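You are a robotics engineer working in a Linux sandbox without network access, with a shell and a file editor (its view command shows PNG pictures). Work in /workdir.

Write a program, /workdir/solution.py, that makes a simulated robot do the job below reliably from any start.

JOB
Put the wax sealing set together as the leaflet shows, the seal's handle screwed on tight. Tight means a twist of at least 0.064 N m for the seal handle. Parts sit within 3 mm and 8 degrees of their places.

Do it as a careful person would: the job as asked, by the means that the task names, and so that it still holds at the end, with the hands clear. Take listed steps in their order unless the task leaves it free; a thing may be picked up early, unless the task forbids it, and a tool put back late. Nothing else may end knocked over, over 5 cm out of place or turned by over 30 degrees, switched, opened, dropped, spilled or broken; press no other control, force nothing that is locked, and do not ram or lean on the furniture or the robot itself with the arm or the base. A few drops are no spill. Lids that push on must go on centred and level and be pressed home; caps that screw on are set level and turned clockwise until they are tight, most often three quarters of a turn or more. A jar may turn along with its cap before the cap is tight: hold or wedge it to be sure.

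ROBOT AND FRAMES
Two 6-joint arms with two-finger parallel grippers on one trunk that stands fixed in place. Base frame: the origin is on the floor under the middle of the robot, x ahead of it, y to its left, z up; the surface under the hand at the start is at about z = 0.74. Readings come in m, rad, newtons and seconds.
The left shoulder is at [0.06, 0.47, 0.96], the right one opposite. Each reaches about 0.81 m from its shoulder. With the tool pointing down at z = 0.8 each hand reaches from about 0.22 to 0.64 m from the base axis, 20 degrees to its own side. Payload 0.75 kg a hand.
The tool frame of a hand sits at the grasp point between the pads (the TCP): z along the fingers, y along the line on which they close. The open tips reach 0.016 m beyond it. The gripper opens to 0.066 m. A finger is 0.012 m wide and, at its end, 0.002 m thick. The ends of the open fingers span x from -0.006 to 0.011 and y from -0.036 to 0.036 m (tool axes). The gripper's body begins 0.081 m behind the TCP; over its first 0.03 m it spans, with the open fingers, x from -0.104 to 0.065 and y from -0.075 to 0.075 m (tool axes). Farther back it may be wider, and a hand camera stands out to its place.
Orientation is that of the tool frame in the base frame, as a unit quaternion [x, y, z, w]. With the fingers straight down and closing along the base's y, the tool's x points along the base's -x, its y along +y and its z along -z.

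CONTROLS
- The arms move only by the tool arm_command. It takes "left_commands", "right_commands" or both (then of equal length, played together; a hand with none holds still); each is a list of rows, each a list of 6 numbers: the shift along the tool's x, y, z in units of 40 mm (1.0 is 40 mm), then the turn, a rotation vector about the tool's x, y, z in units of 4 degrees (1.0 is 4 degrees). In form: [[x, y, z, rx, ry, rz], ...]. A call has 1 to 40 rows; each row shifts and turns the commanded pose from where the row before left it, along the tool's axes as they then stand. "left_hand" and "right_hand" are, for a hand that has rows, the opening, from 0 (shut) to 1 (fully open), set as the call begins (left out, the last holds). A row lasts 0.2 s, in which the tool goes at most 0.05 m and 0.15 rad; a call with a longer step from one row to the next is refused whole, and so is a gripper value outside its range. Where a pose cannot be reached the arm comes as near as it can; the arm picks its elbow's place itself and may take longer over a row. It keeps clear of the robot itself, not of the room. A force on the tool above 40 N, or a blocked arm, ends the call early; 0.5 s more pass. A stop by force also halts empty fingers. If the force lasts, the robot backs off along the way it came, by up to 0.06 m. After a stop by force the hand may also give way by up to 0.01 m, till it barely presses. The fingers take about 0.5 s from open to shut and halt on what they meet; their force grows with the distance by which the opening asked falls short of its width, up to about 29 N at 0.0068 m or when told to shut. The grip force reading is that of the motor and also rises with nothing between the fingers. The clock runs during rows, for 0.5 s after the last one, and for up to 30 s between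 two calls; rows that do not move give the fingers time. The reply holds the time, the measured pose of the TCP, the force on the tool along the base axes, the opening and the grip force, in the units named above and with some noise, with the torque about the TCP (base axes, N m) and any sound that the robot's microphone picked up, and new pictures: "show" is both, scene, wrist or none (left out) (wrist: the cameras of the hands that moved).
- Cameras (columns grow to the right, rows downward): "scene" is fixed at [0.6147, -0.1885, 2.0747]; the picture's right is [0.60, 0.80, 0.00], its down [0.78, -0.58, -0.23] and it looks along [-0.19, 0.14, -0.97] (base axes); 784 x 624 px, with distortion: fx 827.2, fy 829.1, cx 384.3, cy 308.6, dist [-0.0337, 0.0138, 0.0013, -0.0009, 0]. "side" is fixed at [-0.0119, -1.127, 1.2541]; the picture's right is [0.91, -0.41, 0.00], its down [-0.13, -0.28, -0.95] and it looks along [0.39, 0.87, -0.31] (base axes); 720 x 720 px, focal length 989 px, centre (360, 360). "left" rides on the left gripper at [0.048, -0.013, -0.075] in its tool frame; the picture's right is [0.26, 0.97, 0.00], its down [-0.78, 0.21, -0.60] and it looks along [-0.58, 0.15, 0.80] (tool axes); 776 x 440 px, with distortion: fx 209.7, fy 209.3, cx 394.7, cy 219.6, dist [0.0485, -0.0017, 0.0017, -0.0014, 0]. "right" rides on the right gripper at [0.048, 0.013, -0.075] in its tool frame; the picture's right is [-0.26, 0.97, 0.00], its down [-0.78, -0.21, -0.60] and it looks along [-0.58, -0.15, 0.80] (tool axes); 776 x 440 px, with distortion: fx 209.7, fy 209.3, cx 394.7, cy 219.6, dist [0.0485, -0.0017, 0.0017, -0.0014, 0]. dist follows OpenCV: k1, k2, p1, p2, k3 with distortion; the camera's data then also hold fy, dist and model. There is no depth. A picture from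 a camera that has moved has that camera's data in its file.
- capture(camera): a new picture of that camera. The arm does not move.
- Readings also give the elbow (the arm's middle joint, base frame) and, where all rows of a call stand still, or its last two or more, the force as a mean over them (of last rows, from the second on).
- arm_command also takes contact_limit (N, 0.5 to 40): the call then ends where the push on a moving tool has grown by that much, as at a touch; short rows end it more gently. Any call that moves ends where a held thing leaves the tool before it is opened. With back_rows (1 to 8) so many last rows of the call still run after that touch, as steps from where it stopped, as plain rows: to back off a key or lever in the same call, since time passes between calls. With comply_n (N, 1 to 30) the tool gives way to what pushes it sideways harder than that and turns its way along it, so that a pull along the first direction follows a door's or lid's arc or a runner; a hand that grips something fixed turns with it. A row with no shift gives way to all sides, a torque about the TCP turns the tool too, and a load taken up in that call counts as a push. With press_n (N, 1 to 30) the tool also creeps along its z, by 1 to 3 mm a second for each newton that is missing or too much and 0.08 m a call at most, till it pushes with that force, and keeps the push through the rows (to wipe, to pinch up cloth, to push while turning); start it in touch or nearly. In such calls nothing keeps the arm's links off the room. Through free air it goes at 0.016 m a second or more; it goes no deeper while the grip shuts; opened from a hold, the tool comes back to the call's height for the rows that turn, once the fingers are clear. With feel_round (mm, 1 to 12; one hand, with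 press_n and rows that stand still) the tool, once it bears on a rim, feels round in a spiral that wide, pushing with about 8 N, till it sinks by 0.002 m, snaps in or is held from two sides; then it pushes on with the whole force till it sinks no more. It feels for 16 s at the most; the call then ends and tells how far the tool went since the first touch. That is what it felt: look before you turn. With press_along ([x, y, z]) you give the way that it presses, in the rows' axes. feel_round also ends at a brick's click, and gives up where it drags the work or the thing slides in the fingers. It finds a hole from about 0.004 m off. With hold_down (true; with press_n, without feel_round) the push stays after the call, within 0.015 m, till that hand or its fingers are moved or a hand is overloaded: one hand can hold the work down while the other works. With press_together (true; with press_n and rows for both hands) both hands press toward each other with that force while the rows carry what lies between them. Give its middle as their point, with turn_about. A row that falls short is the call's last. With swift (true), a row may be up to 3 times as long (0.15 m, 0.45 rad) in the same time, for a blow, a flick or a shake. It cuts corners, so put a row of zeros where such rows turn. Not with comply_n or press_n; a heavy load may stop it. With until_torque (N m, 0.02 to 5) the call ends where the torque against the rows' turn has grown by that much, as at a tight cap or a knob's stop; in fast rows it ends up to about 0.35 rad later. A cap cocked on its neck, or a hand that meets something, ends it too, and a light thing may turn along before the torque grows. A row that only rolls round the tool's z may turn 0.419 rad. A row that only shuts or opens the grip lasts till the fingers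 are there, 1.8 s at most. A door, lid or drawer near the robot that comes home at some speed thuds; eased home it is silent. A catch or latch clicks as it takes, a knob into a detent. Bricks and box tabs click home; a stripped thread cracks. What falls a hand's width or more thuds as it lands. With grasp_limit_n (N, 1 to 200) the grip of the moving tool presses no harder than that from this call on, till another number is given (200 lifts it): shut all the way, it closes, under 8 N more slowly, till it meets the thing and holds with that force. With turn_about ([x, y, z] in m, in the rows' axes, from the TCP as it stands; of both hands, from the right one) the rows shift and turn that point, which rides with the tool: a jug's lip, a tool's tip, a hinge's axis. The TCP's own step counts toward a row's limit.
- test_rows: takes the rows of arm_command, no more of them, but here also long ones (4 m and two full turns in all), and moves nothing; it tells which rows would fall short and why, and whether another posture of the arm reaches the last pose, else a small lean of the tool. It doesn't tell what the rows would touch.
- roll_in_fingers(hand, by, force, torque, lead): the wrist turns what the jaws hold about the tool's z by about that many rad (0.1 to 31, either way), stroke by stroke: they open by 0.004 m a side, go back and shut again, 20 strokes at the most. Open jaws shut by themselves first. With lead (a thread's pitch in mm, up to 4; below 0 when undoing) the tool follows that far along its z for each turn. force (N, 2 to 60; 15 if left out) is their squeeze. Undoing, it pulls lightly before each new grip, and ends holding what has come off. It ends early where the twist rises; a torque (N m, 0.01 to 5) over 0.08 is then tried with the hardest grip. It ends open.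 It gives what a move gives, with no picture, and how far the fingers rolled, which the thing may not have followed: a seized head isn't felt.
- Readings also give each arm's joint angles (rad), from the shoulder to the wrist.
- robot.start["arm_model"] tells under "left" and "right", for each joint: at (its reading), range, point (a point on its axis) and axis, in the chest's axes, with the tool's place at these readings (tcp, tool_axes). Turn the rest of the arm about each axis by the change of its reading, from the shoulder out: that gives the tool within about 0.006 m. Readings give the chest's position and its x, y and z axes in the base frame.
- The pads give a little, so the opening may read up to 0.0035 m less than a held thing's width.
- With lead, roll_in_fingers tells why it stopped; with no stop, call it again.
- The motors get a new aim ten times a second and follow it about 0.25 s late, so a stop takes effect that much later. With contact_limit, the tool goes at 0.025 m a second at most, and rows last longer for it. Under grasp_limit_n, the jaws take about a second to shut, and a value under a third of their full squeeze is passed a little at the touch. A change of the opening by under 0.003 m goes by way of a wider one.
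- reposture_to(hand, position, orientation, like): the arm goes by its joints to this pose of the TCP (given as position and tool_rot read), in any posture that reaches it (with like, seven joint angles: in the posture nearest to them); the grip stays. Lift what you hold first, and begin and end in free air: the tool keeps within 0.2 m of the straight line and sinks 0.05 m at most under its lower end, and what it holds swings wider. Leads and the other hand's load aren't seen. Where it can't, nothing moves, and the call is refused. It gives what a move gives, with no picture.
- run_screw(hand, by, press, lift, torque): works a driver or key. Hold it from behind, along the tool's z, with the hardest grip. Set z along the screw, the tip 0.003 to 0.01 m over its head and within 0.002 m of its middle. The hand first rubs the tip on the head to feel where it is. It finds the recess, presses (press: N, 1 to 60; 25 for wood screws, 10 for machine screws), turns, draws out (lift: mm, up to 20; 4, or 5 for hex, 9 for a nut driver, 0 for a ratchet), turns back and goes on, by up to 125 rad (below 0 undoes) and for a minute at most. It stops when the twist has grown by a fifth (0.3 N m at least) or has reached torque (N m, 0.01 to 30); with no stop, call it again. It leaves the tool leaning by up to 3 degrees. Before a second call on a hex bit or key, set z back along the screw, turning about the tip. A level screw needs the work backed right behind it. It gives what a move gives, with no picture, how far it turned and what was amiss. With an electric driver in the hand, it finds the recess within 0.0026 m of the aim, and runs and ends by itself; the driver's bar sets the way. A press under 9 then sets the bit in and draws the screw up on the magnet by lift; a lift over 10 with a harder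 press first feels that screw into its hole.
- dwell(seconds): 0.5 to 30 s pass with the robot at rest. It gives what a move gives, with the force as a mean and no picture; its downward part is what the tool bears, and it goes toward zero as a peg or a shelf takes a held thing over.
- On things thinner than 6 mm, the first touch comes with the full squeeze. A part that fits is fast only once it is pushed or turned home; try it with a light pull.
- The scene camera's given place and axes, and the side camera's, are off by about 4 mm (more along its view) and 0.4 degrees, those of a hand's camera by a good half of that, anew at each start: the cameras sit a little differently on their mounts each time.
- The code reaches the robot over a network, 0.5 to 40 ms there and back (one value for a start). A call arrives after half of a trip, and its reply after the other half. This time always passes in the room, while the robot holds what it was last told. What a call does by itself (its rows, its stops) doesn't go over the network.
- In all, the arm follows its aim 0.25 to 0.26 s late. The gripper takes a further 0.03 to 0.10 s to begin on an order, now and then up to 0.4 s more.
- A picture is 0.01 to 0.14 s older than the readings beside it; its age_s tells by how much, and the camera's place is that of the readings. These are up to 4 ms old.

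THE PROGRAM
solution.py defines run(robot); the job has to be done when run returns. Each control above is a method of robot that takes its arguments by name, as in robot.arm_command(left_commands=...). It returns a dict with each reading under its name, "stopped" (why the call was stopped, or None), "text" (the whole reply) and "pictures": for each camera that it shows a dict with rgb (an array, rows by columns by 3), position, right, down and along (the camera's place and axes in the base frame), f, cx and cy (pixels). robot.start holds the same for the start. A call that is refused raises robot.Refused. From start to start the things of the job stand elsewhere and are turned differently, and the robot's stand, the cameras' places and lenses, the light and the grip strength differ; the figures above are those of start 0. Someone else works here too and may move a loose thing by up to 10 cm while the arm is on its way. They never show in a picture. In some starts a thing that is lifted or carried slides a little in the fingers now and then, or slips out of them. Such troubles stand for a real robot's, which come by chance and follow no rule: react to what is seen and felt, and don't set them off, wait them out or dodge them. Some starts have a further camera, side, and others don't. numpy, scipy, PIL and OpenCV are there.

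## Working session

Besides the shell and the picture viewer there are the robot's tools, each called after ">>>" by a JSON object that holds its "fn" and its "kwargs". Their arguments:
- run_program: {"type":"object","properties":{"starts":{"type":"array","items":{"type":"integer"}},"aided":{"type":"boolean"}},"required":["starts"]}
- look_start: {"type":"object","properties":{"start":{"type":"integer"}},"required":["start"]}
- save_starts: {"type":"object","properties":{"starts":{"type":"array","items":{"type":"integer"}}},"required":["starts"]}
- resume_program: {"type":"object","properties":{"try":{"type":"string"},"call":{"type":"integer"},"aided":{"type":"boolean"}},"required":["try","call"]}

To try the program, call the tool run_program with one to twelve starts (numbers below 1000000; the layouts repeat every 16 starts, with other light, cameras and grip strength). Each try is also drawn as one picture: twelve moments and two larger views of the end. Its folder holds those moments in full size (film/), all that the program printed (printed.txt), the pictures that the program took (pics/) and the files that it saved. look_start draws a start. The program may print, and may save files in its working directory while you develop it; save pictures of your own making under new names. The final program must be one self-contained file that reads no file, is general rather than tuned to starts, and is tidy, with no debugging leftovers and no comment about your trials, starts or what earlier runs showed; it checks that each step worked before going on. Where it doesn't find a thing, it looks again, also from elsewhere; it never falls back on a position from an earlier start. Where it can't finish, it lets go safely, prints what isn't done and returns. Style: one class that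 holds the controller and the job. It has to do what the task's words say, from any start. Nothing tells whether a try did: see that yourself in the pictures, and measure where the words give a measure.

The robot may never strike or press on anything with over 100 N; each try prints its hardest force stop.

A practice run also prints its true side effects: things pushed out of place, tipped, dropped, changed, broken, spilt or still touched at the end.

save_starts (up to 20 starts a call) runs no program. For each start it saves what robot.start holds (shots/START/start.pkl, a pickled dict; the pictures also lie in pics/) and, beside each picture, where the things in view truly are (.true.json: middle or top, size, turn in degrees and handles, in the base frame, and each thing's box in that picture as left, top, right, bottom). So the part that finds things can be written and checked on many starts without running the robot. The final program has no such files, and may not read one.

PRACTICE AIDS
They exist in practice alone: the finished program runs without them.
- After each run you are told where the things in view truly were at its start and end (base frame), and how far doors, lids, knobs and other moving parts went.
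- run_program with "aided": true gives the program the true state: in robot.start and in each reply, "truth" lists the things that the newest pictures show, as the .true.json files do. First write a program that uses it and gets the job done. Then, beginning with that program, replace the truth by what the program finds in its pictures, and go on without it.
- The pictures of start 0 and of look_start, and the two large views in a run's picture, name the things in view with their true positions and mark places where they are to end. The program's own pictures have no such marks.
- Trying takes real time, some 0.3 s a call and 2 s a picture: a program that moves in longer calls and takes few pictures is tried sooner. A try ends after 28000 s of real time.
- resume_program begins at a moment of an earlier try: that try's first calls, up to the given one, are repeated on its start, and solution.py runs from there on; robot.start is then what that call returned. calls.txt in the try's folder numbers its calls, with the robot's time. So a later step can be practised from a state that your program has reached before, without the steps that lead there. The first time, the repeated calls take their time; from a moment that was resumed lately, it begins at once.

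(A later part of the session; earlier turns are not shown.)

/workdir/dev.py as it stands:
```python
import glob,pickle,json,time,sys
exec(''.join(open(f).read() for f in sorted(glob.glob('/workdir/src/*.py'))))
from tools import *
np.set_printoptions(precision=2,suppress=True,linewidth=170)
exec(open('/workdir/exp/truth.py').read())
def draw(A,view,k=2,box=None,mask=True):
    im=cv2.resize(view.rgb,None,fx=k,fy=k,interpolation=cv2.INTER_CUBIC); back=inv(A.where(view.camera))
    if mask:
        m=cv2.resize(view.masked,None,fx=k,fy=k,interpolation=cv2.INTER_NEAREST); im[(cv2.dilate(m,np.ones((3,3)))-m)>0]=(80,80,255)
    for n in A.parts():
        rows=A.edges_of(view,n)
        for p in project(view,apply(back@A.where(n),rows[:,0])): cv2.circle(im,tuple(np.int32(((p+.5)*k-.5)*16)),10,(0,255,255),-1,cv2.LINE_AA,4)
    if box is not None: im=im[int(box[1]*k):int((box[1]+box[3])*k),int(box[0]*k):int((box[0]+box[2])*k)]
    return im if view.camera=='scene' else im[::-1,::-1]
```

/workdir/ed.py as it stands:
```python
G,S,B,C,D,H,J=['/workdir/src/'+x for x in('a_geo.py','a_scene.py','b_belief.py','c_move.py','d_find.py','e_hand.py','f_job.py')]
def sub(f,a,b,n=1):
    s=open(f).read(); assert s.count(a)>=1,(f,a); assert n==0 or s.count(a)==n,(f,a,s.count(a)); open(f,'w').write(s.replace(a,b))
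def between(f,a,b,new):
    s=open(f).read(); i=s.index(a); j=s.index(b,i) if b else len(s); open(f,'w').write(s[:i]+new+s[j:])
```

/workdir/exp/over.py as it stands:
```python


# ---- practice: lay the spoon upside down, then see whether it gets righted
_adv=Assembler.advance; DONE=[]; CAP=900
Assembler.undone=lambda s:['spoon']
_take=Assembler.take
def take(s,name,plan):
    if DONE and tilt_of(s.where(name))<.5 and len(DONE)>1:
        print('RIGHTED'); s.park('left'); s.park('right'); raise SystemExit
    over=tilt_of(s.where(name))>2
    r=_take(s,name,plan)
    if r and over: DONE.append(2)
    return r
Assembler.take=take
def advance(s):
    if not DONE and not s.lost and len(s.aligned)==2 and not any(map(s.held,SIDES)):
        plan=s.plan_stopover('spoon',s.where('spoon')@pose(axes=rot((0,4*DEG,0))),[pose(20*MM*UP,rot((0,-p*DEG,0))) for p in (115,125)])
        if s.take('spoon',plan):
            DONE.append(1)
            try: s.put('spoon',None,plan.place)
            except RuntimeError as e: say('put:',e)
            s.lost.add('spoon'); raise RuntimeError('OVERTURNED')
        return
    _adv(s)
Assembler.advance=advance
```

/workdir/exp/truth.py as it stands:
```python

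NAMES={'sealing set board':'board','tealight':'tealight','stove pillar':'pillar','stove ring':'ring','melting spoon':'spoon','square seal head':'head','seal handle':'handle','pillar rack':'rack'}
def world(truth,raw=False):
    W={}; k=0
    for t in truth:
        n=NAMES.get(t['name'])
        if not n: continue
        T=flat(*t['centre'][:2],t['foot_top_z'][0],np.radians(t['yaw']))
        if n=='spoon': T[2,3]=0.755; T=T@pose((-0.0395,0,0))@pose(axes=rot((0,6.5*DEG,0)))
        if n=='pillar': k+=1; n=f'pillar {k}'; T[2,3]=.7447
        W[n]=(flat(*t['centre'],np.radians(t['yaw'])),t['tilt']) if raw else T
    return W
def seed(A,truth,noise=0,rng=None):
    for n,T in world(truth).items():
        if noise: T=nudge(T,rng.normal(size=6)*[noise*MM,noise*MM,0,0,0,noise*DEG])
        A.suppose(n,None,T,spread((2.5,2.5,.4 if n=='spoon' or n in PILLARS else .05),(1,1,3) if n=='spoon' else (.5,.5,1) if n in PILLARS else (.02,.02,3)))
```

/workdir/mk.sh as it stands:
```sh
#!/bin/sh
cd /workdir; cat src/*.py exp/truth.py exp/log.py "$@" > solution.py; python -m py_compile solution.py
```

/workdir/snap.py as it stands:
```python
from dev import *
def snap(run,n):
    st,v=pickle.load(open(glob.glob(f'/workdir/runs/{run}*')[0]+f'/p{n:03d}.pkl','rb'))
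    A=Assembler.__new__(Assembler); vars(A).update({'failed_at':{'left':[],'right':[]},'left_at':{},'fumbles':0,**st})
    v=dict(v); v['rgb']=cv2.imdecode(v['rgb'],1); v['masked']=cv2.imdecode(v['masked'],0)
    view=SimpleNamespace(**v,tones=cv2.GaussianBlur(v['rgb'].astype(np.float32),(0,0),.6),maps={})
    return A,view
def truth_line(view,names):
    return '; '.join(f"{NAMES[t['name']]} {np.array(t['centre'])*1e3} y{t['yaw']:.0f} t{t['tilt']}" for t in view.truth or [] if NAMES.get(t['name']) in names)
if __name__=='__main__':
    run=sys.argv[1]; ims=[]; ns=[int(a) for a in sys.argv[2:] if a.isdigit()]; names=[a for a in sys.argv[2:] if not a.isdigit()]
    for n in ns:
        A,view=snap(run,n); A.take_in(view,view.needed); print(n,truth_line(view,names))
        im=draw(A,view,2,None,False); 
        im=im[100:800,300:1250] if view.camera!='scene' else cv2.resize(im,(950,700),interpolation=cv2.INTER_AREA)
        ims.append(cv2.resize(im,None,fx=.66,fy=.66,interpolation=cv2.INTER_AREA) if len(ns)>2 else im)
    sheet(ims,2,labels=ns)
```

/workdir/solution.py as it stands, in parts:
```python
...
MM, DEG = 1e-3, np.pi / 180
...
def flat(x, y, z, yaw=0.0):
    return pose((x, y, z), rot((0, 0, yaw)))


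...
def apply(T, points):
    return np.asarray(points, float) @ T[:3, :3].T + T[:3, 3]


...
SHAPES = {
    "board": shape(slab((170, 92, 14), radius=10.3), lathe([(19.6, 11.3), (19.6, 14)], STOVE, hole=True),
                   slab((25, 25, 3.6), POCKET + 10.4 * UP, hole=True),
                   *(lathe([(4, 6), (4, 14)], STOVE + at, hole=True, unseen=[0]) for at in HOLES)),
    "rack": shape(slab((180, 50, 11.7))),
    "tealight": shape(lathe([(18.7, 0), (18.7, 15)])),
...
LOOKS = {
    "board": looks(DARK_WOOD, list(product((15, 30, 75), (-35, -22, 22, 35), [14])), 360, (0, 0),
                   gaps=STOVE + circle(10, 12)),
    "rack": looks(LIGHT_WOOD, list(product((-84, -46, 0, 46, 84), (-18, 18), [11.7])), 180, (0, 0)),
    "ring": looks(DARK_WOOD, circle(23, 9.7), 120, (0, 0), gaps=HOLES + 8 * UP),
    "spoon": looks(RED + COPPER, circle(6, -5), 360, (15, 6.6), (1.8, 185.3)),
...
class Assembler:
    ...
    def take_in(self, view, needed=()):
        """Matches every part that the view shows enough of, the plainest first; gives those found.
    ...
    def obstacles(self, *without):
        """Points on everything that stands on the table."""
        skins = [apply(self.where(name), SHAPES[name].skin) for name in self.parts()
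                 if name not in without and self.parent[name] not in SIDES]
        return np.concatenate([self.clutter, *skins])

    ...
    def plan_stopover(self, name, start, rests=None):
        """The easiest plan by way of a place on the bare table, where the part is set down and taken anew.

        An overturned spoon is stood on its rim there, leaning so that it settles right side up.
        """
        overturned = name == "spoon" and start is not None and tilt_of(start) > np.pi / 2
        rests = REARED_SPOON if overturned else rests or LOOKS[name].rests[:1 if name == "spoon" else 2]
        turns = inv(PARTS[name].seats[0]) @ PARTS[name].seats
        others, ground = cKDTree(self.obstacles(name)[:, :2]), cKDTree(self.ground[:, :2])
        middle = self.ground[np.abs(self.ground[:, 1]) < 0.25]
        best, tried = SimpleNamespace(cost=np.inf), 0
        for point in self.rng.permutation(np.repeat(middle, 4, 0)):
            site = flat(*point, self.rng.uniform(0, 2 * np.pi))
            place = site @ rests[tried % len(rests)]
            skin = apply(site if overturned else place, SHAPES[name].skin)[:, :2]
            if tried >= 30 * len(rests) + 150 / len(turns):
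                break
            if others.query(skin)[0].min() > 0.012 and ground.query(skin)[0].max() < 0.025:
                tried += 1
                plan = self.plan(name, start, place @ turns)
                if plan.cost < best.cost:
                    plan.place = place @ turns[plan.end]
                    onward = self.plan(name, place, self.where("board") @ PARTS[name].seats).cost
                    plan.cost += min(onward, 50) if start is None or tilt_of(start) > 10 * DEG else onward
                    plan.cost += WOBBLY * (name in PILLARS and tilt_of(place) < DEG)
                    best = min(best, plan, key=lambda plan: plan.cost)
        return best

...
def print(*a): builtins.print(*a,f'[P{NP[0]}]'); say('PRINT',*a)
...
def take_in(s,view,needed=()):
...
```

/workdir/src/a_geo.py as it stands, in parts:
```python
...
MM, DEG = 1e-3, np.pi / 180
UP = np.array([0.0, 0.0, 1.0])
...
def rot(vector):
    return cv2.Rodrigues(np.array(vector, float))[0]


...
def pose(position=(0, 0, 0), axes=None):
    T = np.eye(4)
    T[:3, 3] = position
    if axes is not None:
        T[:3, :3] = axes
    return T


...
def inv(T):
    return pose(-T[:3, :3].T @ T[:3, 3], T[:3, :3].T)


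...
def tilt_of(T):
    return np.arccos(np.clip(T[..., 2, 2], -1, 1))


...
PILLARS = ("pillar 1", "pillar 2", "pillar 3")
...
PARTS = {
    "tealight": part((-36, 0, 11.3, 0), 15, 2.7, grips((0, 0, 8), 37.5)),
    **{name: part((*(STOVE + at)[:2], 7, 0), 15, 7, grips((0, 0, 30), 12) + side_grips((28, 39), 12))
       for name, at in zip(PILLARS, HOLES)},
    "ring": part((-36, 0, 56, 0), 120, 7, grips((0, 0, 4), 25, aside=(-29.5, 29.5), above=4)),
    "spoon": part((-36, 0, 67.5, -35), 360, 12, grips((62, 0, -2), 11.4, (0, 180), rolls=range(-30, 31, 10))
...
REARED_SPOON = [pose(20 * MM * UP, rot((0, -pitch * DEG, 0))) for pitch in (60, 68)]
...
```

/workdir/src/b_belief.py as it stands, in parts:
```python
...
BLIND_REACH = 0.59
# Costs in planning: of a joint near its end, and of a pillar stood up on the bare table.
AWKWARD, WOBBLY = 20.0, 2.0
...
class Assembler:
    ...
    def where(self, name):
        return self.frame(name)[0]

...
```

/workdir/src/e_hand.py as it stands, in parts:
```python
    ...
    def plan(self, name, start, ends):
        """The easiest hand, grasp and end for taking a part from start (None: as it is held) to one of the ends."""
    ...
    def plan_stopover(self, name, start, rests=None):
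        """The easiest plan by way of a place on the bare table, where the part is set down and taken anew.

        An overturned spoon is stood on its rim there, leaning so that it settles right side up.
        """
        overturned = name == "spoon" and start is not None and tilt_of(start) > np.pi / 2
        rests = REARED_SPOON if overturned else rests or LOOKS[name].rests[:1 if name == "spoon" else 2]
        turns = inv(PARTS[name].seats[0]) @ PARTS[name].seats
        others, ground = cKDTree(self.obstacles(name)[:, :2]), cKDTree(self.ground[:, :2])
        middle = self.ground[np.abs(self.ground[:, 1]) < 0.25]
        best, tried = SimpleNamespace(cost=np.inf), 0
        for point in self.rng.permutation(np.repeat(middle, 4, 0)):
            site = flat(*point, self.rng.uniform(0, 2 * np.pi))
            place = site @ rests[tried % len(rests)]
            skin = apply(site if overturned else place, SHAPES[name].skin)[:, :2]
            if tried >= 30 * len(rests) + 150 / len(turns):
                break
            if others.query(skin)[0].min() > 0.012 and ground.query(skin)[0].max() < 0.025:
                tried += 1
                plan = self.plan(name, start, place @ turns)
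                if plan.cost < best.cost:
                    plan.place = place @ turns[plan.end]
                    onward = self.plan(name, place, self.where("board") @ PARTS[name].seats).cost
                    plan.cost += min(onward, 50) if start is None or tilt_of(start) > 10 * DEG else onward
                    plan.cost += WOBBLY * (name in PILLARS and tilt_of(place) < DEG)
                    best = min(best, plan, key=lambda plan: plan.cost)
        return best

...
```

>>> {"fn": "run_program", "kwargs": {"starts": [160,161,163,165,168,171], "aided": true}}

```text
start 160: the program crashed; ended at 64 s after 20 calls; force stops 0; side effects: none; picture: runs/053_start160/film.png
truly, at the start (base frame, m): sealing set board middle [0.515, 0.005, 0.747], turned -78.0 degrees; tealight middle [0.521, 0.21, 0.747], turned 20.0 degrees; stove pillar middle [0.377, 0.136, 0.773], turned -79.0 degrees; stove pillar middle [0.386, 0.091, 0.773], turned -79.0 degrees; stove pillar middle [0.395, 0.046, 0.773], turned -79.0 degrees; stove ring middle [0.514, -0.255, 0.745], turned 140.0 degrees; melting spoon middle [0.347, -0.108, 0.748], turned -88.0 degrees; square seal head middle [0.457, -0.146, 0.75], turned -77.0 degrees; seal handle middle [0.512, -0.135, 0.773], turned -162.0 degrees; pillar rack middle [0.39, 0.068, 0.746], turned -79.0 degrees; letter-m type block middle [0.426, 0.33, 0.752], turned -87.0 degrees; letter-u type block middle [0.511, 0.335, 0.752], turned -94.0 degrees; letter-t type block middle [0.411, 0.41, 0.752], turned -85.0 degrees; maple washi roll middle [0.306, -0.454, 0.755], turned -90.0 degrees; daisy washi roll middle [0.379, -0.454, 0.747], turned -90.0 degrees; sealing set leaflet middle [0.699,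 -0.029, 0.873], turned -90.0 degrees
truly, at the end (base frame, m): sealing set board middle [0.515, 0.005, 0.747], turned -78.0 degrees; tealight middle [0.521, 0.21, 0.747], turned 20.0 degrees; stove pillar middle [0.377, 0.136, 0.773], turned -79.0 degrees; stove pillar middle [0.386, 0.091, 0.773], turned -79.0 degrees; stove pillar middle [0.395, 0.046, 0.773], turned -79.0 degrees; stove ring middle [0.514, -0.255, 0.745], turned 140.0 degrees; melting spoon middle [0.347, -0.108, 0.748], turned -88.0 degrees; square seal head middle [0.457, -0.146, 0.75], turned -77.0 degrees; seal handle middle [0.512, -0.135, 0.773], turned -162.0 degrees; pillar rack middle [0.39, 0.068, 0.746], turned -79.0 degrees; letter-w type block middle [0.376, 0.483, 0.752], turned -86.0 degrees; locking wedge middle [0.361, 0.55, 0.75], turned -10.0 degrees; letter-t type block middle [0.411, 0.41, 0.752], turned -85.0 degrees; letter-m type block middle [0.426, 0.33, 0.752], turned -87.0 degrees; letter-v type block middle [0.431, 0.545, 0.752], turned -95.0 degrees; letter-u type block middle [0.511, 0.335, 0.752], turned -94.0 degrees
Traceback (most recent call last):
  File "solution.py", line 1858, in run
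    try: _run(robot)
         ~~~~^^^^^^^
  File "solution.py", line 1749, in run
    Assembler(robot).run()
    ~~~~~~~~~~~~~~~~~~~~^^
  File "solution.py", line 1728, in run
    self.recover() if failed else self.advance()
                                  ~~~~~~~~~~~~^^
  File "solution.py", line 1877, in advance
    if s.take('spoon',plan):
       ~~~~~~^^^^^^^^^^^^^^
  File "solution.py", line 1870, in take
    r=_take(s,name,plan)
  File "solution.py", line 1787, in g
    try: r=f(s,*a,**k)
           ~^^^^^^^^^^
  File "solution.py", line 1404, in take
    self.relabel(name, plan.turn)
                       ^^^^^^^^^
AttributeError: 'types.SimpleNamespace' object has no attribute 'turn'

start 161: the program crashed; ended at 67 s after 19 calls; force stops 0; side effects: none; picture: runs/053_start161/film.png
truly, at the start (base frame, m): sealing set board middle [0.516, -0.025, 0.747], turned -90.0 degrees; tealight middle [0.474, 0.135, 0.747], turned -58.0 degrees; stove pillar middle [0.384, 0.191, 0.773], turned -81.0 degrees; stove pillar middle [0.391, 0.146, 0.773], turned -81.0 degrees; stove pillar middle [0.398, 0.1, 0.773], turned -81.0 degrees; stove ring middle [0.525, -0.198, 0.745], turned -72.0 degrees; melting spoon middle [0.358, -0.158, 0.748], turned -80.0 degrees; square seal head middle [0.429, -0.224, 0.75], turned 173.0 degrees; seal handle middle [0.33, -0.021, 0.773], turned 37.0 degrees; pillar rack middle [0.394, 0.123, 0.746], turned -81.0 degrees; letter-m type block middle [0.426, 0.33, 0.752], turned -87.0 degrees; maple washi roll middle [0.306, -0.454, 0.755], turned -90.0 degrees; letter-u type block middle [0.511, 0.335, 0.752], turned -94.0 degrees; letter-t type block middle [0.411, 0.41, 0.752], turned -85.0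 degrees; daisy washi roll middle [0.379, -0.454, 0.747], turned -90.0 degrees; starry washi roll middle [0.452, -0.454, 0.747], turned -90.0 degrees
truly, at the end (base frame, m): sealing set board middle [0.516, -0.025, 0.747], turned -90.0 degrees; tealight middle [0.474, 0.135, 0.747], turned -58.0 degrees; stove pillar middle [0.384, 0.191, 0.773], turned -81.0 degrees; stove pillar middle [0.391, 0.146, 0.773], turned -81.0 degrees; stove pillar middle [0.398, 0.1, 0.773], turned -81.0 degrees; stove ring middle [0.525, -0.198, 0.745], turned -72.0 degrees; melting spoon middle [0.358, -0.158, 0.748], turned -80.0 degrees; square seal head middle [0.429, -0.224, 0.75], turned 173.0 degrees; seal handle middle [0.33, -0.021, 0.773], turned 37.0 degrees; pillar rack middle [0.394, 0.123, 0.746], turned -81.0 degrees; letter-m type block middle [0.426, 0.33, 0.752], turned -87.0 degrees; letter-w type block middle [0.376, 0.483, 0.752], turned -86.0 degrees; locking wedge middle [0.361, 0.55, 0.75], turned -10.0 degrees; letter-t type block middle [0.411, 0.41, 0.752], turned -85.0 degrees; letter-u type block middle [0.511, 0.335, 0.752], turned -94.0 degrees; letter-v type block middle [0.431, 0.545, 0.752], turned -95.0 degrees
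Traceback (most recent call last):
  File "solution.py", line 1858, in run
    try: _run(robot)
         ~~~~^^^^^^^
  File "solution.py", line 1749, in run
    Assembler(robot).run()
    ~~~~~~~~~~~~~~~~~~~~^^
  File "solution.py", line 1728, in run
    self.recover() if failed else self.advance()
                                  ~~~~~~~~~~~~^^
  File "solution.py", line 1877, in advance
    if s.take('spoon',plan):
       ~~~~~~^^^^^^^^^^^^^^
  File "solution.py", line 1870, in take
    r=_take(s,name,plan)
  File "solution.py", line 1787, in g
    try: r=f(s,*a,**k)
           ~^^^^^^^^^^
  File "solution.py", line 1404, in take
    self.relabel(name, plan.turn)
                       ^^^^^^^^^
AttributeError: 'types.SimpleNamespace' object has no attribute 'turn'

start 163: the program crashed; ended at 65 s after 19 calls; force stops 0; side effects: none; picture: runs/053_start163/film.png
truly, at the start (base frame, m): sealing set board middle [0.481, -0.012, 0.747], turned -91.0 degrees; tealight middle [0.514, 0.221, 0.747], turned 50.0 degrees; stove pillar middle [0.376, 0.168, 0.773], turned -94.0 degrees; stove pillar middle [0.373, 0.122, 0.773], turned -94.0 degrees; stove pillar middle [0.37, 0.076, 0.773], turned -94.0 degrees; stove ring middle [0.526, -0.19, 0.745], turned -70.0 degrees; melting spoon middle [0.353, -0.206, 0.748], turned -86.0 degrees; square seal head middle [0.439, -0.139, 0.75], turned 122.0 degrees; seal handle middle [0.369, 0.239, 0.773], turned 117.0 degrees; pillar rack middle [0.372, 0.099, 0.746], turned -94.0 degrees; letter-m type block middle [0.426, 0.33, 0.752], turned -87.0 degrees; letter-u type block middle [0.511, 0.335, 0.752], turned -94.0 degrees; letter-t type block middle [0.411, 0.41, 0.752], turned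 -85.0 degrees; sealing set leaflet middle [0.695, -0.025, 0.873], turned -90.0 degrees; letter-w type block middle [0.376, 0.483, 0.752], turned -86.0 degrees
truly, at the end (base frame, m): sealing set board middle [0.481, -0.012, 0.747], turned -91.0 degrees; tealight middle [0.514, 0.221, 0.747], turned 50.0 degrees; stove pillar middle [0.376, 0.168, 0.773], turned -94.0 degrees; stove pillar middle [0.373, 0.122, 0.773], turned -94.0 degrees; stove pillar middle [0.37, 0.076, 0.773], turned -94.0 degrees; stove ring middle [0.526, -0.19, 0.745], turned -70.0 degrees; melting spoon middle [0.353, -0.206, 0.748], turned -86.0 degrees; square seal head middle [0.439, -0.139, 0.75], turned 122.0 degrees; seal handle middle [0.369, 0.239, 0.773], turned 117.0 degrees; pillar rack middle [0.372, 0.099, 0.746], turned -94.0 degrees; letter-w type block middle [0.376, 0.483, 0.752], turned -86.0 degrees; locking wedge middle [0.361, 0.55, 0.75], turned -10.0 degrees; letter-m type block middle [0.426, 0.33, 0.752], turned -87.0 degrees; letter-t type block middle [0.411, 0.41, 0.752], turned -85.0 degrees; letter-v type block middle [0.431, 0.545, 0.752], turned -95.0 degrees; letter-u type block middle [0.511, 0.335, 0.752], turned -94.0 degrees
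Traceback (most recent call last):
  File "solution.py", line 1858, in run
    try: _run(robot)
         ~~~~^^^^^^^
  File "solution.py", line 1749, in run
    Assembler(robot).run()
    ~~~~~~~~~~~~~~~~~~~~^^
  File "solution.py", line 1728, in run
    self.recover() if failed else self.advance()
                                  ~~~~~~~~~~~~^^
  File "solution.py", line 1877, in advance
    if s.take('spoon',plan):
       ~~~~~~^^^^^^^^^^^^^^
  File "solution.py", line 1870, in take
    r=_take(s,name,plan)
  File "solution.py", line 1787, in g
    try: r=f(s,*a,**k)
           ~^^^^^^^^^^
  File "solution.py", line 1404, in take
    self.relabel(name, plan.turn)
                       ^^^^^^^^^
AttributeError: 'types.SimpleNamespace' object has no attribute 'turn'

start 165: the program crashed; ended at 64 s after 19 calls; force stops 0; side effects: none; picture: runs/053_start165/film.png
truly, at the start (base frame, m): sealing set board middle [0.491, -0.031, 0.747], turned -86.0 degrees; tealight middle [0.576, 0.254, 0.747], turned -122.0 degrees; stove pillar middle [0.376, 0.181, 0.773], turned -84.0 degrees; stove pillar middle [0.381, 0.135, 0.773], turned -84.0 degrees; stove pillar middle [0.386, 0.089, 0.773], turned -84.0 degrees; stove ring middle [0.462, -0.187, 0.745], turned 84.0 degrees; melting spoon middle [0.373, -0.113, 0.748], turned -84.0 degrees; square seal head middle [0.549, -0.277, 0.75], turned -51.0 degrees; seal handle middle [0.546, 0.112, 0.773], turned -148.0 degrees; pillar rack middle [0.383, 0.112, 0.746], turned -84.0 degrees; letter-m type block middle [0.426, 0.33, 0.752], turned -87.0 degrees; letter-u type block middle [0.511, 0.335, 0.752], turned -94.0 degrees; letter-t type block middle [0.411, 0.41, 0.752], turned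 -85.0 degrees; sealing set leaflet middle [0.695, -0.025, 0.873], turned -90.0 degrees; letter-w type block middle [0.376, 0.483, 0.752], turned -86.0 degrees; maple washi roll middle [0.306, -0.454, 0.755], turned -90.0 degrees
truly, at the end (base frame, m): sealing set board middle [0.491, -0.031, 0.747], turned -86.0 degrees; tealight middle [0.576, 0.254, 0.747], turned -122.0 degrees; stove pillar middle [0.376, 0.181, 0.773], turned -84.0 degrees; stove pillar middle [0.381, 0.135, 0.773], turned -84.0 degrees; stove pillar middle [0.386, 0.089, 0.773], turned -84.0 degrees; stove ring middle [0.462, -0.187, 0.745], turned 84.0 degrees; melting spoon middle [0.373, -0.113, 0.748], turned -84.0 degrees; square seal head middle [0.549, -0.277, 0.75], turned -51.0 degrees; seal handle middle [0.546, 0.112, 0.773], turned -148.0 degrees; pillar rack middle [0.383, 0.112, 0.746], turned -84.0 degrees; letter-m type block middle [0.426, 0.33, 0.752], turned -87.0 degrees; letter-w type block middle [0.376, 0.483, 0.752], turned -86.0 degrees; locking wedge middle [0.361, 0.55, 0.75], turned -10.0 degrees; letter-t type block middle [0.411, 0.41, 0.752], turned -85.0 degrees; letter-u type block middle [0.511, 0.335, 0.752], turned -94.0 degrees; letter-v type block middle [0.431, 0.545, 0.752], turned -95.0 degrees
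Traceback (most recent call last):
  File "solution.py", line 1858, in run
    try: _run(robot)
         ~~~~^^^^^^^
  File "solution.py", line 1749, in run
    Assembler(robot).run()
    ~~~~~~~~~~~~~~~~~~~~^^
  File "solution.py", line 1728, in run
    self.recover() if failed else self.advance()
                                  ~~~~~~~~~~~~^^
  File "solution.py", line 1877, in advance
    if s.take('spoon',plan):
       ~~~~~~^^^^^^^^^^^^^^
  File "solution.py", line 1870, in take
    r=_take(s,name,plan)
  File "solution.py", line 1787, in g
    try: r=f(s,*a,**k)
           ~^^^^^^^^^^
  File "solution.py", line 1404, in take
    self.relabel(name, plan.turn)
                       ^^^^^^^^^
AttributeError: 'types.SimpleNamespace' object has no attribute 'turn'

start 168: the program crashed; ended at 65 s after 20 calls; force stops 0; side effects: none; picture: runs/053_start168/film.png
truly, at the start (base frame, m): sealing set board middle [0.49, -0.105, 0.747], turned -106.0 degrees; tealight middle [0.484, 0.145, 0.747], turned 52.0 degrees; stove pillar middle [0.347, 0.055, 0.773], turned -83.0 degrees; stove pillar middle [0.352, 0.01, 0.773], turned -83.0 degrees; stove pillar middle [0.358, -0.036, 0.773], turned -83.0 degrees; stove ring middle [0.481, -0.27, 0.745], turned 0.0 degrees; melting spoon middle [0.377, -0.218, 0.748], turned -98.0 degrees; square seal head middle [0.4, 0.122, 0.75], turned -52.0 degrees; seal handle middle [0.546, 0.116, 0.773], turned 60.0 degrees; pillar rack middle [0.355, -0.013, 0.746], turned -83.0 degrees; letter-m type block middle [0.426, 0.28, 0.752], turned -87.0 degrees; letter-u type block middle [0.511, 0.285, 0.752], turned -94.0 degrees; letter-t type block middle [0.411, 0.36, 0.752], turned -85.0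 degrees; maple washi roll middle [0.306, -0.504, 0.755], turned -90.0 degrees; letter-w type block middle [0.376, 0.433, 0.752], turned -86.0 degrees; daisy washi roll middle [0.379, -0.504, 0.747], turned -90.0 degrees
truly, at the end (base frame, m): sealing set board middle [0.49, -0.105, 0.747], turned -106.0 degrees; tealight middle [0.484, 0.145, 0.747], turned 52.0 degrees; stove pillar middle [0.347, 0.055, 0.773], turned -83.0 degrees; stove pillar middle [0.352, 0.01, 0.773], turned -83.0 degrees; stove pillar middle [0.358, -0.036, 0.773], turned -83.0 degrees; stove ring middle [0.481, -0.27, 0.745], turned 0.0 degrees; melting spoon middle [0.377, -0.218, 0.748], turned -98.0 degrees; square seal head middle [0.4, 0.122, 0.75], turned -52.0 degrees; seal handle middle [0.546, 0.116, 0.773], turned 60.0 degrees; pillar rack middle [0.355, -0.013, 0.746], turned -83.0 degrees; locking wedge middle [0.361, 0.5, 0.75], turned -10.0 degrees; letter-w type block middle [0.376, 0.433, 0.752], turned -86.0 degrees; letter-v type block middle [0.431, 0.495, 0.752], turned -95.0 degrees; letter-t type block middle [0.411, 0.36, 0.752], turned -85.0 degrees; letter-m type block middle [0.426, 0.28, 0.752], turned -87.0 degrees; sealing set leaflet middle [0.69, -0.091, 0.873], turned -93.0 degrees
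Traceback (most recent call last):
  File "solution.py", line 1858, in run
    try: _run(robot)
         ~~~~^^^^^^^
  File "solution.py", line 1749, in run
    Assembler(robot).run()
    ~~~~~~~~~~~~~~~~~~~~^^
  File "solution.py", line 1728, in run
    self.recover() if failed else self.advance()
                                  ~~~~~~~~~~~~^^
  File "solution.py", line 1877, in advance
    if s.take('spoon',plan):
       ~~~~~~^^^^^^^^^^^^^^
  File "solution.py", line 1870, in take
    r=_take(s,name,plan)
  File "solution.py", line 1787, in g
    try: r=f(s,*a,**k)
           ~^^^^^^^^^^
  File "solution.py", line 1404, in take
    self.relabel(name, plan.turn)
                       ^^^^^^^^^
AttributeError: 'types.SimpleNamespace' object has no attribute 'turn'

start 171: the program crashed; ended at 65 s after 20 calls; force stops 0; side effects: none; picture: runs/053_start171/film.png
truly, at the start (base frame, m): sealing set board middle [0.513, -0.009, 0.747], turned 93.0 degrees; tealight middle [0.559, 0.192, 0.747], turned -72.0 degrees; stove pillar middle [0.408, 0.151, 0.773], turned -92.0 degrees; stove pillar middle [0.406, 0.105, 0.773], turned -92.0 degrees; stove pillar middle [0.404, 0.059, 0.773], turned -92.0 degrees; stove ring middle [0.527, -0.19, 0.745], turned 112.0 degrees; melting spoon middle [0.377, -0.16, 0.748], turned -115.0 degrees; square seal head middle [0.409, -0.257, 0.75], turned 169.0 degrees; seal handle middle [0.34, 0.039, 0.773], turned -110.0 degrees; pillar rack middle [0.405, 0.082, 0.746], turned -92.0 degrees; letter-m type block middle [0.426, 0.33, 0.752], turned -87.0 degrees; letter-u type block middle [0.511, 0.335, 0.752], turned -94.0 degrees; letter-t type block middle [0.411, 0.41, 0.752], turned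 -85.0 degrees; sealing set leaflet middle [0.697, -0.043, 0.873], turned -90.0 degrees; maple washi roll middle [0.306, -0.454, 0.755], turned -90.0 degrees
truly, at the end (base frame, m): sealing set board middle [0.513, -0.009, 0.747], turned 93.0 degrees; tealight middle [0.559, 0.192, 0.747], turned -72.0 degrees; stove pillar middle [0.408, 0.151, 0.773], turned -92.0 degrees; stove pillar middle [0.406, 0.105, 0.773], turned -92.0 degrees; stove pillar middle [0.404, 0.059, 0.773], turned -92.0 degrees; stove ring middle [0.527, -0.19, 0.745], turned 112.0 degrees; melting spoon middle [0.377, -0.16, 0.748], turned -115.0 degrees; square seal head middle [0.409, -0.257, 0.75], turned 169.0 degrees; seal handle middle [0.34, 0.039, 0.773], turned -110.0 degrees; pillar rack middle [0.405, 0.082, 0.746], turned -92.0 degrees; letter-w type block middle [0.376, 0.483, 0.752], turned -86.0 degrees; locking wedge middle [0.361, 0.55, 0.75], turned -10.0 degrees; letter-t type block middle [0.411, 0.41, 0.752], turned -85.0 degrees; letter-m type block middle [0.426, 0.33, 0.752], turned -87.0 degrees; letter-v type block middle [0.431, 0.545, 0.752], turned -95.0 degrees; letter-u type block middle [0.511, 0.335, 0.752], turned -94.0 degrees
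Traceback (most recent call last):
  File "solution.py", line 1858, in run
    try: _run(robot)
         ~~~~^^^^^^^
  File "solution.py", line 1749, in run
    Assembler(robot).run()
    ~~~~~~~~~~~~~~~~~~~~^^
  File "solution.py", line 1728, in run
    self.recover() if failed else self.advance()
                                  ~~~~~~~~~~~~^^
  File "solution.py", line 1877, in advance
    if s.take('spoon',plan):
       ~~~~~~^^^^^^^^^^^^^^
  File "solution.py", line 1870, in take
    r=_take(s,name,plan)
  File "solution.py", line 1787, in g
    try: r=f(s,*a,**k)
           ~^^^^^^^^^^
  File "solution.py", line 1404, in take
    self.relabel(name, plan.turn)
                       ^^^^^^^^^
AttributeError: 'types.SimpleNamespace' object has no attribute 'turn'
```

```bash
cd /workdir && cp old/solution_045.py solution.py; export OMP_NUM_THREADS=1 OPENBLAS_NUM_THREADS=1 && grep -h plan_stopover runs/053_start160/log.txt; cat > t74.py <<'E'
from snap import *
A,v=snap('052_start1031',13); A.take_in(v); rng=np.random.default_rng(1)
others=cKDTree(A.obstacles('spoon')[:,:2]); ground=cKDTree(A.ground[:,:2])
for yaw in range(-180,180,20):
    while True:
        p=A.ground[rng.integers(len(A.ground))]; T=flat(*p,(yaw+180)*DEG)@LOOKS['spoon'].rests[1]; sk=apply(T,SHAPES['spoon'].skin)[:,:2]
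        if -.27<p[1]<-.03 and others.query(sk)[0].min()>.005 and ground.query(sk)[0].max()<.04: break
    A.local['spoon']=T; t=time.time(); r=A.plan_stopover('spoon',T)
    print(yaw,(p[:2]*1e3).round(),'%.1f'%r.cost,getattr(r,'hand',''),'%.0fs'%(time.time()-t))
E
python t74.py
```

```text
>plan_stopover spoon [350.4 -70.  755.1]/-87/10 [ 0.  0. 20.]/180/115,[ 0.  0. 20.]/180/125  #20 t64/47
<plan_stopover cost=inf
-180 [ 450. -135.] 5.2 right 2s
-160 [ 495. -210.] 6.7 right 2s
-140 [420. -75.] 6.9 right 3s
-120 [ 390. -165.] 6.5 right 2s
-100 [450. -30.] 5.2 right 3s
-80 [ 405. -210.] 5.0 right 1s
-60 [ 360. -180.] 4.9 right 1s
-40 [ 405. -225.] 4.8 right 1s
-20 [ 450. -180.] inf  1s
0 [ 405. -150.] inf  2s
20 [ 375. -120.] inf  1s
40 [ 390. -150.] inf  1s
60 [ 375. -150.] inf  2s
80 [ 375. -225.] 6.0 right 2s
100 [ 495. -195.] inf  2s
120 [ 420. -105.] 10.4 left 4s
140 [ 405. -165.] 4.8 right 3s
160 [420. -30.] 8.6 right 5s
```

```bash
cd /workdir && export OMP_NUM_THREADS=1 OPENBLAS_NUM_THREADS=1 && python - <<'E'
from ed import *
sub(H,'''        An overturned spoon is stood on its rim there, leaning so that it settles right side up.
''','''        An overturned spoon is stood on its rim there, so that it settles right side up, or else just laid better.
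''')
sub(H,'''        rests = REARED_SPOON if overturned else rests or LOOKS[name].rests[:1 if name == "spoon" else 2]
        turns = inv(PARTS[name].seats[0]) @ PARTS[name].seats
''','''        rests = REARED_SPOON + LOOKS[name].rests[1:] if overturned else rests or LOOKS[name].rests[:2]
        turns = inv(PARTS[name].seats[0]) @ PARTS[name].seats
''')
sub(H,'''                    plan.cost += WOBBLY * (name in PILLARS and tilt_of(place) < DEG)
''','''                    plan.cost += WOBBLY * (name in PILLARS and tilt_of(place) < DEG) + AWKWARD * (tilt_of(place) > 2)
''')
sub(B,"# Costs in planning: of a joint near its end, and of","# Costs in planning: of a joint near its end or a part left overturned, and of")
E
python t74.py | sed -n 7,16p
sed -i 's/rot((0,4\*DEG,0))/rot((0,5*DEG,0))/; s/        if s.take(.spoon.,plan):/        if plan.cost==np.inf: raise SystemExit\n&/' exp/over.py
python - <<'E'
from snap import *
A,v=snap('053_start160',5); A.take_in(v)
r=A.plan_stopover('spoon',A.where('spoon')@pose(axes=rot((0,5*DEG,0))),[pose(20*MM*UP,rot((0,-p*DEG,0))) for p in (112,)]); print(r.cost)
E
```

```text
-60 [ 360. -180.] 4.9 right 2s
-40 [ 405. -225.] 4.8 right 2s
-20 [ 450. -180.] 70.3 right 2s
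0 [ 405. -150.] 70.3 right 2s
20 [ 375. -120.] 70.4 right 2s
40 [ 390. -150.] 72.2 right 2s
60 [ 375. -150.] 72.2 right 2s
80 [ 375. -225.] 6.0 right 2s
100 [ 495. -195.] 70.3 right 2s
120 [ 420. -105.] 10.4 left 5s
inf
```

```bash
cd /workdir && export OMP_NUM_THREADS=1 OPENBLAS_NUM_THREADS=1 && sed -i 's/pose(20\*MM\*UP,rot((0,-p\*DEG,0))) for p in (115,125)/pose(42*MM*UP,rot((0,-p*DEG,0))) for p in (112,118)/' exp/over.py && python - <<'E'
from snap import *
for s in (160,161,163,165,168,171):
    A,v=snap(f'053_start{s}',5); A.take_in(v)
    r=A.plan_stopover('spoon',A.where('spoon')@pose(axes=rot((0,5*DEG,0))),[pose(42*MM*UP,rot((0,-p*DEG,0))) for p in (112,118)]); print(r.cost)
E
./mk.sh exp/over.py
```

```text
12.3076157800406
13.750958145476737
13.83302870334984
14.064376432538861
14.584632031801236
15.16349553000307
```

>>> {"fn": "run_program", "kwargs": {"starts": [160,161,163,168,171], "aided": true}}

```text
start 160: the program ran to its end; ended at 210 s after 112 calls; force stops 0; side effects: none; picture: runs/054_start160/film.png
truly, at the start (base frame, m): sealing set board middle [0.515, 0.005, 0.747], turned -78.0 degrees; tealight middle [0.521, 0.21, 0.747], turned 20.0 degrees; stove pillar middle [0.377, 0.136, 0.773], turned -79.0 degrees; stove pillar middle [0.386, 0.091, 0.773], turned -79.0 degrees; stove pillar middle [0.395, 0.046, 0.773], turned -79.0 degrees; stove ring middle [0.514, -0.255, 0.745], turned 140.0 degrees; melting spoon middle [0.347, -0.108, 0.748], turned -88.0 degrees; square seal head middle [0.457, -0.146, 0.75], turned -77.0 degrees; seal handle middle [0.512, -0.135, 0.773], turned -162.0 degrees; pillar rack middle [0.39, 0.068, 0.746], turned -79.0 degrees; letter-m type block middle [0.426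, 0.33, 0.752], turned -87.0 degrees; letter-u type block middle [0.511, 0.335, 0.752], turned -94.0 degrees; letter-t type block middle [0.411, 0.41, 0.752], turned -85.0 degrees; maple washi roll middle [0.306, -0.454, 0.755], turned -90.0 degrees; daisy washi roll middle [0.379, -0.454, 0.747], turned -90.0 degrees; sealing set leaflet middle [0.699, -0.029, 0.873], turned -90.0 degrees
truly, at the end (base frame, m): sealing set board middle [0.515, 0.005, 0.747], turned -78.0 degrees; tealight middle [0.521, 0.21, 0.747], turned 20.0 degrees; stove pillar middle [0.377, 0.136, 0.773], turned -79.0 degrees; stove pillar middle [0.386, 0.091, 0.773], turned -79.0 degrees; stove pillar middle [0.395, 0.046, 0.773], turned -79.0 degrees; stove ring middle [0.514, -0.255, 0.745], turned 140.0 degrees; melting spoon middle [0.371, -0.179, 0.748], turned 107.0 degrees; square seal head middle [0.457, -0.146, 0.75], turned -77.0 degrees; seal handle middle [0.512, -0.135, 0.773], turned -162.0 degrees; maple washi roll middle [0.306, -0.454, 0.755], turned -90.0 degrees; spotted washi roll middle [0.306, -0.527, 0.747], turned -90.0 degrees; daisy washi roll middle [0.379, -0.454, 0.747], turned -90.0 degrees; letter-w type block middle [0.376, 0.483, 0.752], turned -86.0 degrees; maple washi roll middle [0.379, -0.527, 0.747], turned -90.0 degrees; locking wedge middle [0.361, 0.55, 0.75], turned -10.0 degrees; striped washi roll middle [0.306, -0.6, 0.747], turned -90.0 degrees
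Step failed: OVERTURNED [P14]
Step failed: not where it should be: spoon [P25]
RIGHTED [P27]
CAP [P27]

start 161: the program ran to its end; ended at 218 s after 113 calls; force stops 0; side effects: none; picture: runs/054_start161/film.png
truly, at the start (base frame, m): sealing set board middle [0.516, -0.025, 0.747], turned -90.0 degrees; tealight middle [0.474, 0.135, 0.747], turned -58.0 degrees; stove pillar middle [0.384, 0.191, 0.773], turned -81.0 degrees; stove pillar middle [0.391, 0.146, 0.773], turned -81.0 degrees; stove pillar middle [0.398, 0.1, 0.773], turned -81.0 degrees; stove ring middle [0.525, -0.198, 0.745], turned -72.0 degrees; melting spoon middle [0.358, -0.158, 0.748], turned -80.0 degrees; square seal head middle [0.429, -0.224, 0.75], turned 173.0 degrees; seal handle middle [0.33, -0.021, 0.773], turned 37.0 degrees; pillar rack middle [0.394, 0.123, 0.746], turned -81.0 degrees; letter-m type block middle [0.426, 0.33, 0.752], turned -87.0 degrees; maple washi roll middle [0.306, -0.454, 0.755], turned -90.0 degrees; letter-u type block middle [0.511, 0.335, 0.752], turned -94.0 degrees; letter-t type block middle [0.411, 0.41, 0.752], turned -85.0 degrees; daisy washi roll middle [0.379, -0.454, 0.747], turned -90.0 degrees; starry washi roll middle [0.452, -0.454, 0.747], turned -90.0 degrees
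truly, at the end (base frame, m): sealing set board middle [0.516, -0.025, 0.747], turned -90.0 degrees; tealight middle [0.474, 0.135, 0.747], turned -58.0 degrees; stove pillar middle [0.384, 0.191, 0.773], turned -81.0 degrees; stove pillar middle [0.391, 0.146, 0.773], turned -81.0 degrees; stove pillar middle [0.398, 0.1, 0.773], turned -81.0 degrees; stove ring middle [0.525, -0.198, 0.745], turned -72.0 degrees; melting spoon middle [0.371, -0.238, 0.748], turned -67.0 degrees; square seal head middle [0.429, -0.224, 0.75], turned 173.0 degrees; seal handle middle [0.33, -0.021, 0.773], turned 37.0 degrees; maple washi roll middle [0.306, -0.454, 0.755], turned -90.0 degrees; spotted washi roll middle [0.306, -0.527, 0.747], turned -90.0 degrees; letter-w type block middle [0.376, 0.483, 0.752], turned -86.0 degrees; daisy washi roll middle [0.379, -0.454, 0.747], turned -90.0 degrees; locking wedge middle [0.361, 0.55, 0.75], turned -10.0 degrees; maple washi roll middle [0.379, -0.527, 0.747], turned -90.0 degrees; striped washi roll middle [0.306, -0.6, 0.747], turned -90.0 degrees
Step failed: OVERTURNED [P14]
Step failed: not where it should be: spoon [P25]
RIGHTED [P27]
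CAP [P27]

start 163: the program ran to its end; ended at 210 s after 111 calls; force stops 0; side effects: none; picture: runs/054_start163/film.png
truly, at the start (base frame, m): sealing set board middle [0.481, -0.012, 0.747], turned -91.0 degrees; tealight middle [0.514, 0.221, 0.747], turned 50.0 degrees; stove pillar middle [0.376, 0.168, 0.773], turned -94.0 degrees; stove pillar middle [0.373, 0.122, 0.773], turned -94.0 degrees; stove pillar middle [0.37, 0.076, 0.773], turned -94.0 degrees; stove ring middle [0.526, -0.19, 0.745], turned -70.0 degrees; melting spoon middle [0.353, -0.206, 0.748], turned -86.0 degrees; square seal head middle [0.439, -0.139, 0.75], turned 122.0 degrees; seal handle middle [0.369, 0.239, 0.773], turned 117.0 degrees; pillar rack middle [0.372, 0.099, 0.746], turned -94.0 degrees; letter-m type block middle [0.426, 0.33, 0.752], turned -87.0 degrees; letter-u type block middle [0.511, 0.335, 0.752], turned -94.0 degrees; letter-t type block middle [0.411, 0.41, 0.752], turned -85.0 degrees; sealing set leaflet middle [0.695, -0.025, 0.873], turned -90.0 degrees; letter-w type block middle [0.376, 0.483, 0.752], turned -86.0 degrees
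truly, at the end (base frame, m): sealing set board middle [0.481, -0.012, 0.747], turned -91.0 degrees; tealight middle [0.514, 0.221, 0.747], turned 50.0 degrees; stove pillar middle [0.376, 0.168, 0.773], turned -94.0 degrees; stove pillar middle [0.373, 0.122, 0.773], turned -94.0 degrees; stove pillar middle [0.37, 0.076, 0.773], turned -94.0 degrees; stove ring middle [0.526, -0.19, 0.745], turned -70.0 degrees; melting spoon middle [0.426, -0.253, 0.748], turned -40.0 degrees; square seal head middle [0.439, -0.139, 0.75], turned 122.0 degrees; seal handle middle [0.369, 0.239, 0.773], turned 117.0 degrees; maple washi roll middle [0.306, -0.454, 0.755], turned -90.0 degrees; spotted washi roll middle [0.306, -0.527, 0.747], turned -90.0 degrees; daisy washi roll middle [0.379, -0.454, 0.747], turned -90.0 degrees; letter-w type block middle [0.376, 0.483, 0.752], turned -86.0 degrees; maple washi roll middle [0.379, -0.527, 0.747], turned -90.0 degrees; locking wedge middle [0.361, 0.55, 0.75], turned -10.0 degrees; striped washi roll middle [0.306, -0.6, 0.747], turned -90.0 degrees
Step failed: OVERTURNED [P14]
Step failed: not where it should be: spoon [P25]
RIGHTED [P27]
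CAP [P27]

start 168: the program ran to its end; ended at 205 s after 105 calls; force stops 0; side effects: none; picture: runs/054_start168/film.png
truly, at the start (base frame, m): sealing set board middle [0.49, -0.105, 0.747], turned -106.0 degrees; tealight middle [0.484, 0.145, 0.747], turned 52.0 degrees; stove pillar middle [0.347, 0.055, 0.773], turned -83.0 degrees; stove pillar middle [0.352, 0.01, 0.773], turned -83.0 degrees; stove pillar middle [0.358, -0.036, 0.773], turned -83.0 degrees; stove ring middle [0.481, -0.27, 0.745], turned 0.0 degrees; melting spoon middle [0.377, -0.218, 0.748], turned -98.0 degrees; square seal head middle [0.4, 0.122, 0.75], turned -52.0 degrees; seal handle middle [0.546, 0.116, 0.773], turned 60.0 degrees; pillar rack middle [0.355, -0.013, 0.746], turned -83.0 degrees; letter-m type block middle [0.426, 0.28, 0.752], turned -87.0 degrees; letter-u type block middle [0.511, 0.285, 0.752], turned -94.0 degrees; letter-t type block middle [0.411, 0.36, 0.752], turned -85.0 degrees; maple washi roll middle [0.306, -0.504, 0.755], turned -90.0 degrees; letter-w type block middle [0.376, 0.433, 0.752], turned -86.0 degrees; daisy washi roll middle [0.379, -0.504, 0.747], turned -90.0 degrees
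truly, at the end (base frame, m): sealing set board middle [0.49, -0.105, 0.747], turned -106.0 degrees; tealight middle [0.484, 0.145, 0.747], turned 52.0 degrees; stove pillar middle [0.347, 0.055, 0.773], turned -83.0 degrees; stove pillar middle [0.352, 0.01, 0.773], turned -83.0 degrees; stove pillar middle [0.358, -0.036, 0.773], turned -83.0 degrees; stove ring middle [0.481, -0.27, 0.745], turned 0.0 degrees; melting spoon middle [0.391, -0.272, 0.748], turned -101.0 degrees; square seal head middle [0.4, 0.122, 0.75], turned -52.0 degrees; seal handle middle [0.546, 0.116, 0.773], turned 60.0 degrees; maple washi roll middle [0.306, -0.504, 0.755], turned -90.0 degrees; locking wedge middle [0.361, 0.5, 0.75], turned -10.0 degrees; letter-w type block middle [0.376, 0.433, 0.752], turned -86.0 degrees; daisy washi roll middle [0.379, -0.504, 0.747], turned -90.0 degrees; spotted washi roll middle [0.306, -0.577, 0.747], turned -90.0 degrees; maple washi roll middle [0.379, -0.577, 0.747], turned -90.0 degrees; letter-v type block middle [0.431, 0.495, 0.752], turned -95.0 degrees
Step failed: OVERTURNED [P14]
Step failed: not where it should be: spoon [P25]
RIGHTED [P27]
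CAP [P27]

start 171: the program ran to its end; ended at 234 s after 114 calls; force stops 0; side effects: none; picture: runs/054_start171/film.png
truly, at the start (base frame, m): sealing set board middle [0.513, -0.009, 0.747], turned 93.0 degrees; tealight middle [0.559, 0.192, 0.747], turned -72.0 degrees; stove pillar middle [0.408, 0.151, 0.773], turned -92.0 degrees; stove pillar middle [0.406, 0.105, 0.773], turned -92.0 degrees; stove pillar middle [0.404, 0.059, 0.773], turned -92.0 degrees; stove ring middle [0.527, -0.19, 0.745], turned 112.0 degrees; melting spoon middle [0.377, -0.16, 0.748], turned -115.0 degrees; square seal head middle [0.409, -0.257, 0.75], turned 169.0 degrees; seal handle middle [0.34, 0.039, 0.773], turned -110.0 degrees; pillar rack middle [0.405, 0.082, 0.746], turned -92.0 degrees; letter-m type block middle [0.426, 0.33, 0.752], turned -87.0 degrees; letter-u type block middle [0.511, 0.335, 0.752], turned -94.0 degrees; letter-t type block middle [0.411, 0.41, 0.752], turned -85.0 degrees; sealing set leaflet middle [0.697, -0.043, 0.873], turned -90.0 degrees; maple washi roll middle [0.306, -0.454, 0.755], turned -90.0 degrees
truly, at the end (base frame, m): sealing set board middle [0.513, -0.009, 0.747], turned 93.0 degrees; tealight middle [0.559, 0.192, 0.747], turned -72.0 degrees; stove pillar middle [0.408, 0.151, 0.773], turned -92.0 degrees; stove pillar middle [0.406, 0.105, 0.773], turned -92.0 degrees; stove pillar middle [0.404, 0.059, 0.773], turned -92.0 degrees; stove ring middle [0.527, -0.19, 0.745], turned 112.0 degrees; melting spoon middle [0.402, -0.152, 0.748], turned -47.0 degrees; square seal head middle [0.409, -0.257, 0.75], turned 169.0 degrees; seal handle middle [0.34, 0.039, 0.773], turned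 -110.0 degrees; maple washi roll middle [0.306, -0.454, 0.755], turned -90.0 degrees; spotted washi roll middle [0.306, -0.527, 0.747], turned -90.0 degrees; letter-w type block middle [0.376, 0.483, 0.752], turned -86.0 degrees; daisy washi roll middle [0.379, -0.454, 0.747], turned -90.0 degrees; locking wedge middle [0.361, 0.55, 0.75], turned -10.0 degrees; maple washi roll middle [0.379, -0.527, 0.747], turned -90.0 degrees; striped washi roll middle [0.306, -0.6, 0.747], turned -90.0 degrees
Step failed: OVERTURNED [P14]
Step failed: not where it should be: spoon [P26]
RIGHTED [P28]
CAP [P28]
```

```bash
cd /workdir && export OMP_NUM_THREADS=1 OPENBLAS_NUM_THREADS=1 && python - <<'E'
from ed import *
sub(H,'''            skin = apply(site if overturned else place, SHAPES[name].skin)[:, :2]
''','''            settled = site @ LOOKS[name].rests[0] if overturned and tilt_of(place) < np.pi / 2 else place
            skin = apply(settled, SHAPES[name].skin)[:, :2]
''')
sub(H,'onward = self.plan(name, place, self','onward = self.plan(name, settled, self')
E
python t74.py | sed -n 1,12p; cat src/*.py > solution.py && python -m py_compile solution.py && awk 'length>122' solution.py && cp solution.py old/solution_055.py && cp -r src old/src_055
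```

```text
-180 [ 450. -135.] 4.6 right 2s
-160 [ 495. -210.] 6.1 right 2s
-140 [420. -75.] 6.4 right 3s
-120 [ 390. -165.] 5.9 right 2s
-100 [450. -30.] 4.6 right 2s
-80 [ 405. -210.] 4.5 right 1s
-60 [ 360. -180.] 4.4 right 1s
-40 [ 405. -225.] 4.3 right 1s
-20 [ 450. -180.] 70.3 right 1s
0 [ 405. -150.] 70.3 right 2s
20 [ 375. -120.] 70.4 right 2s
40 [ 390. -150.] 72.2 right 2s
```

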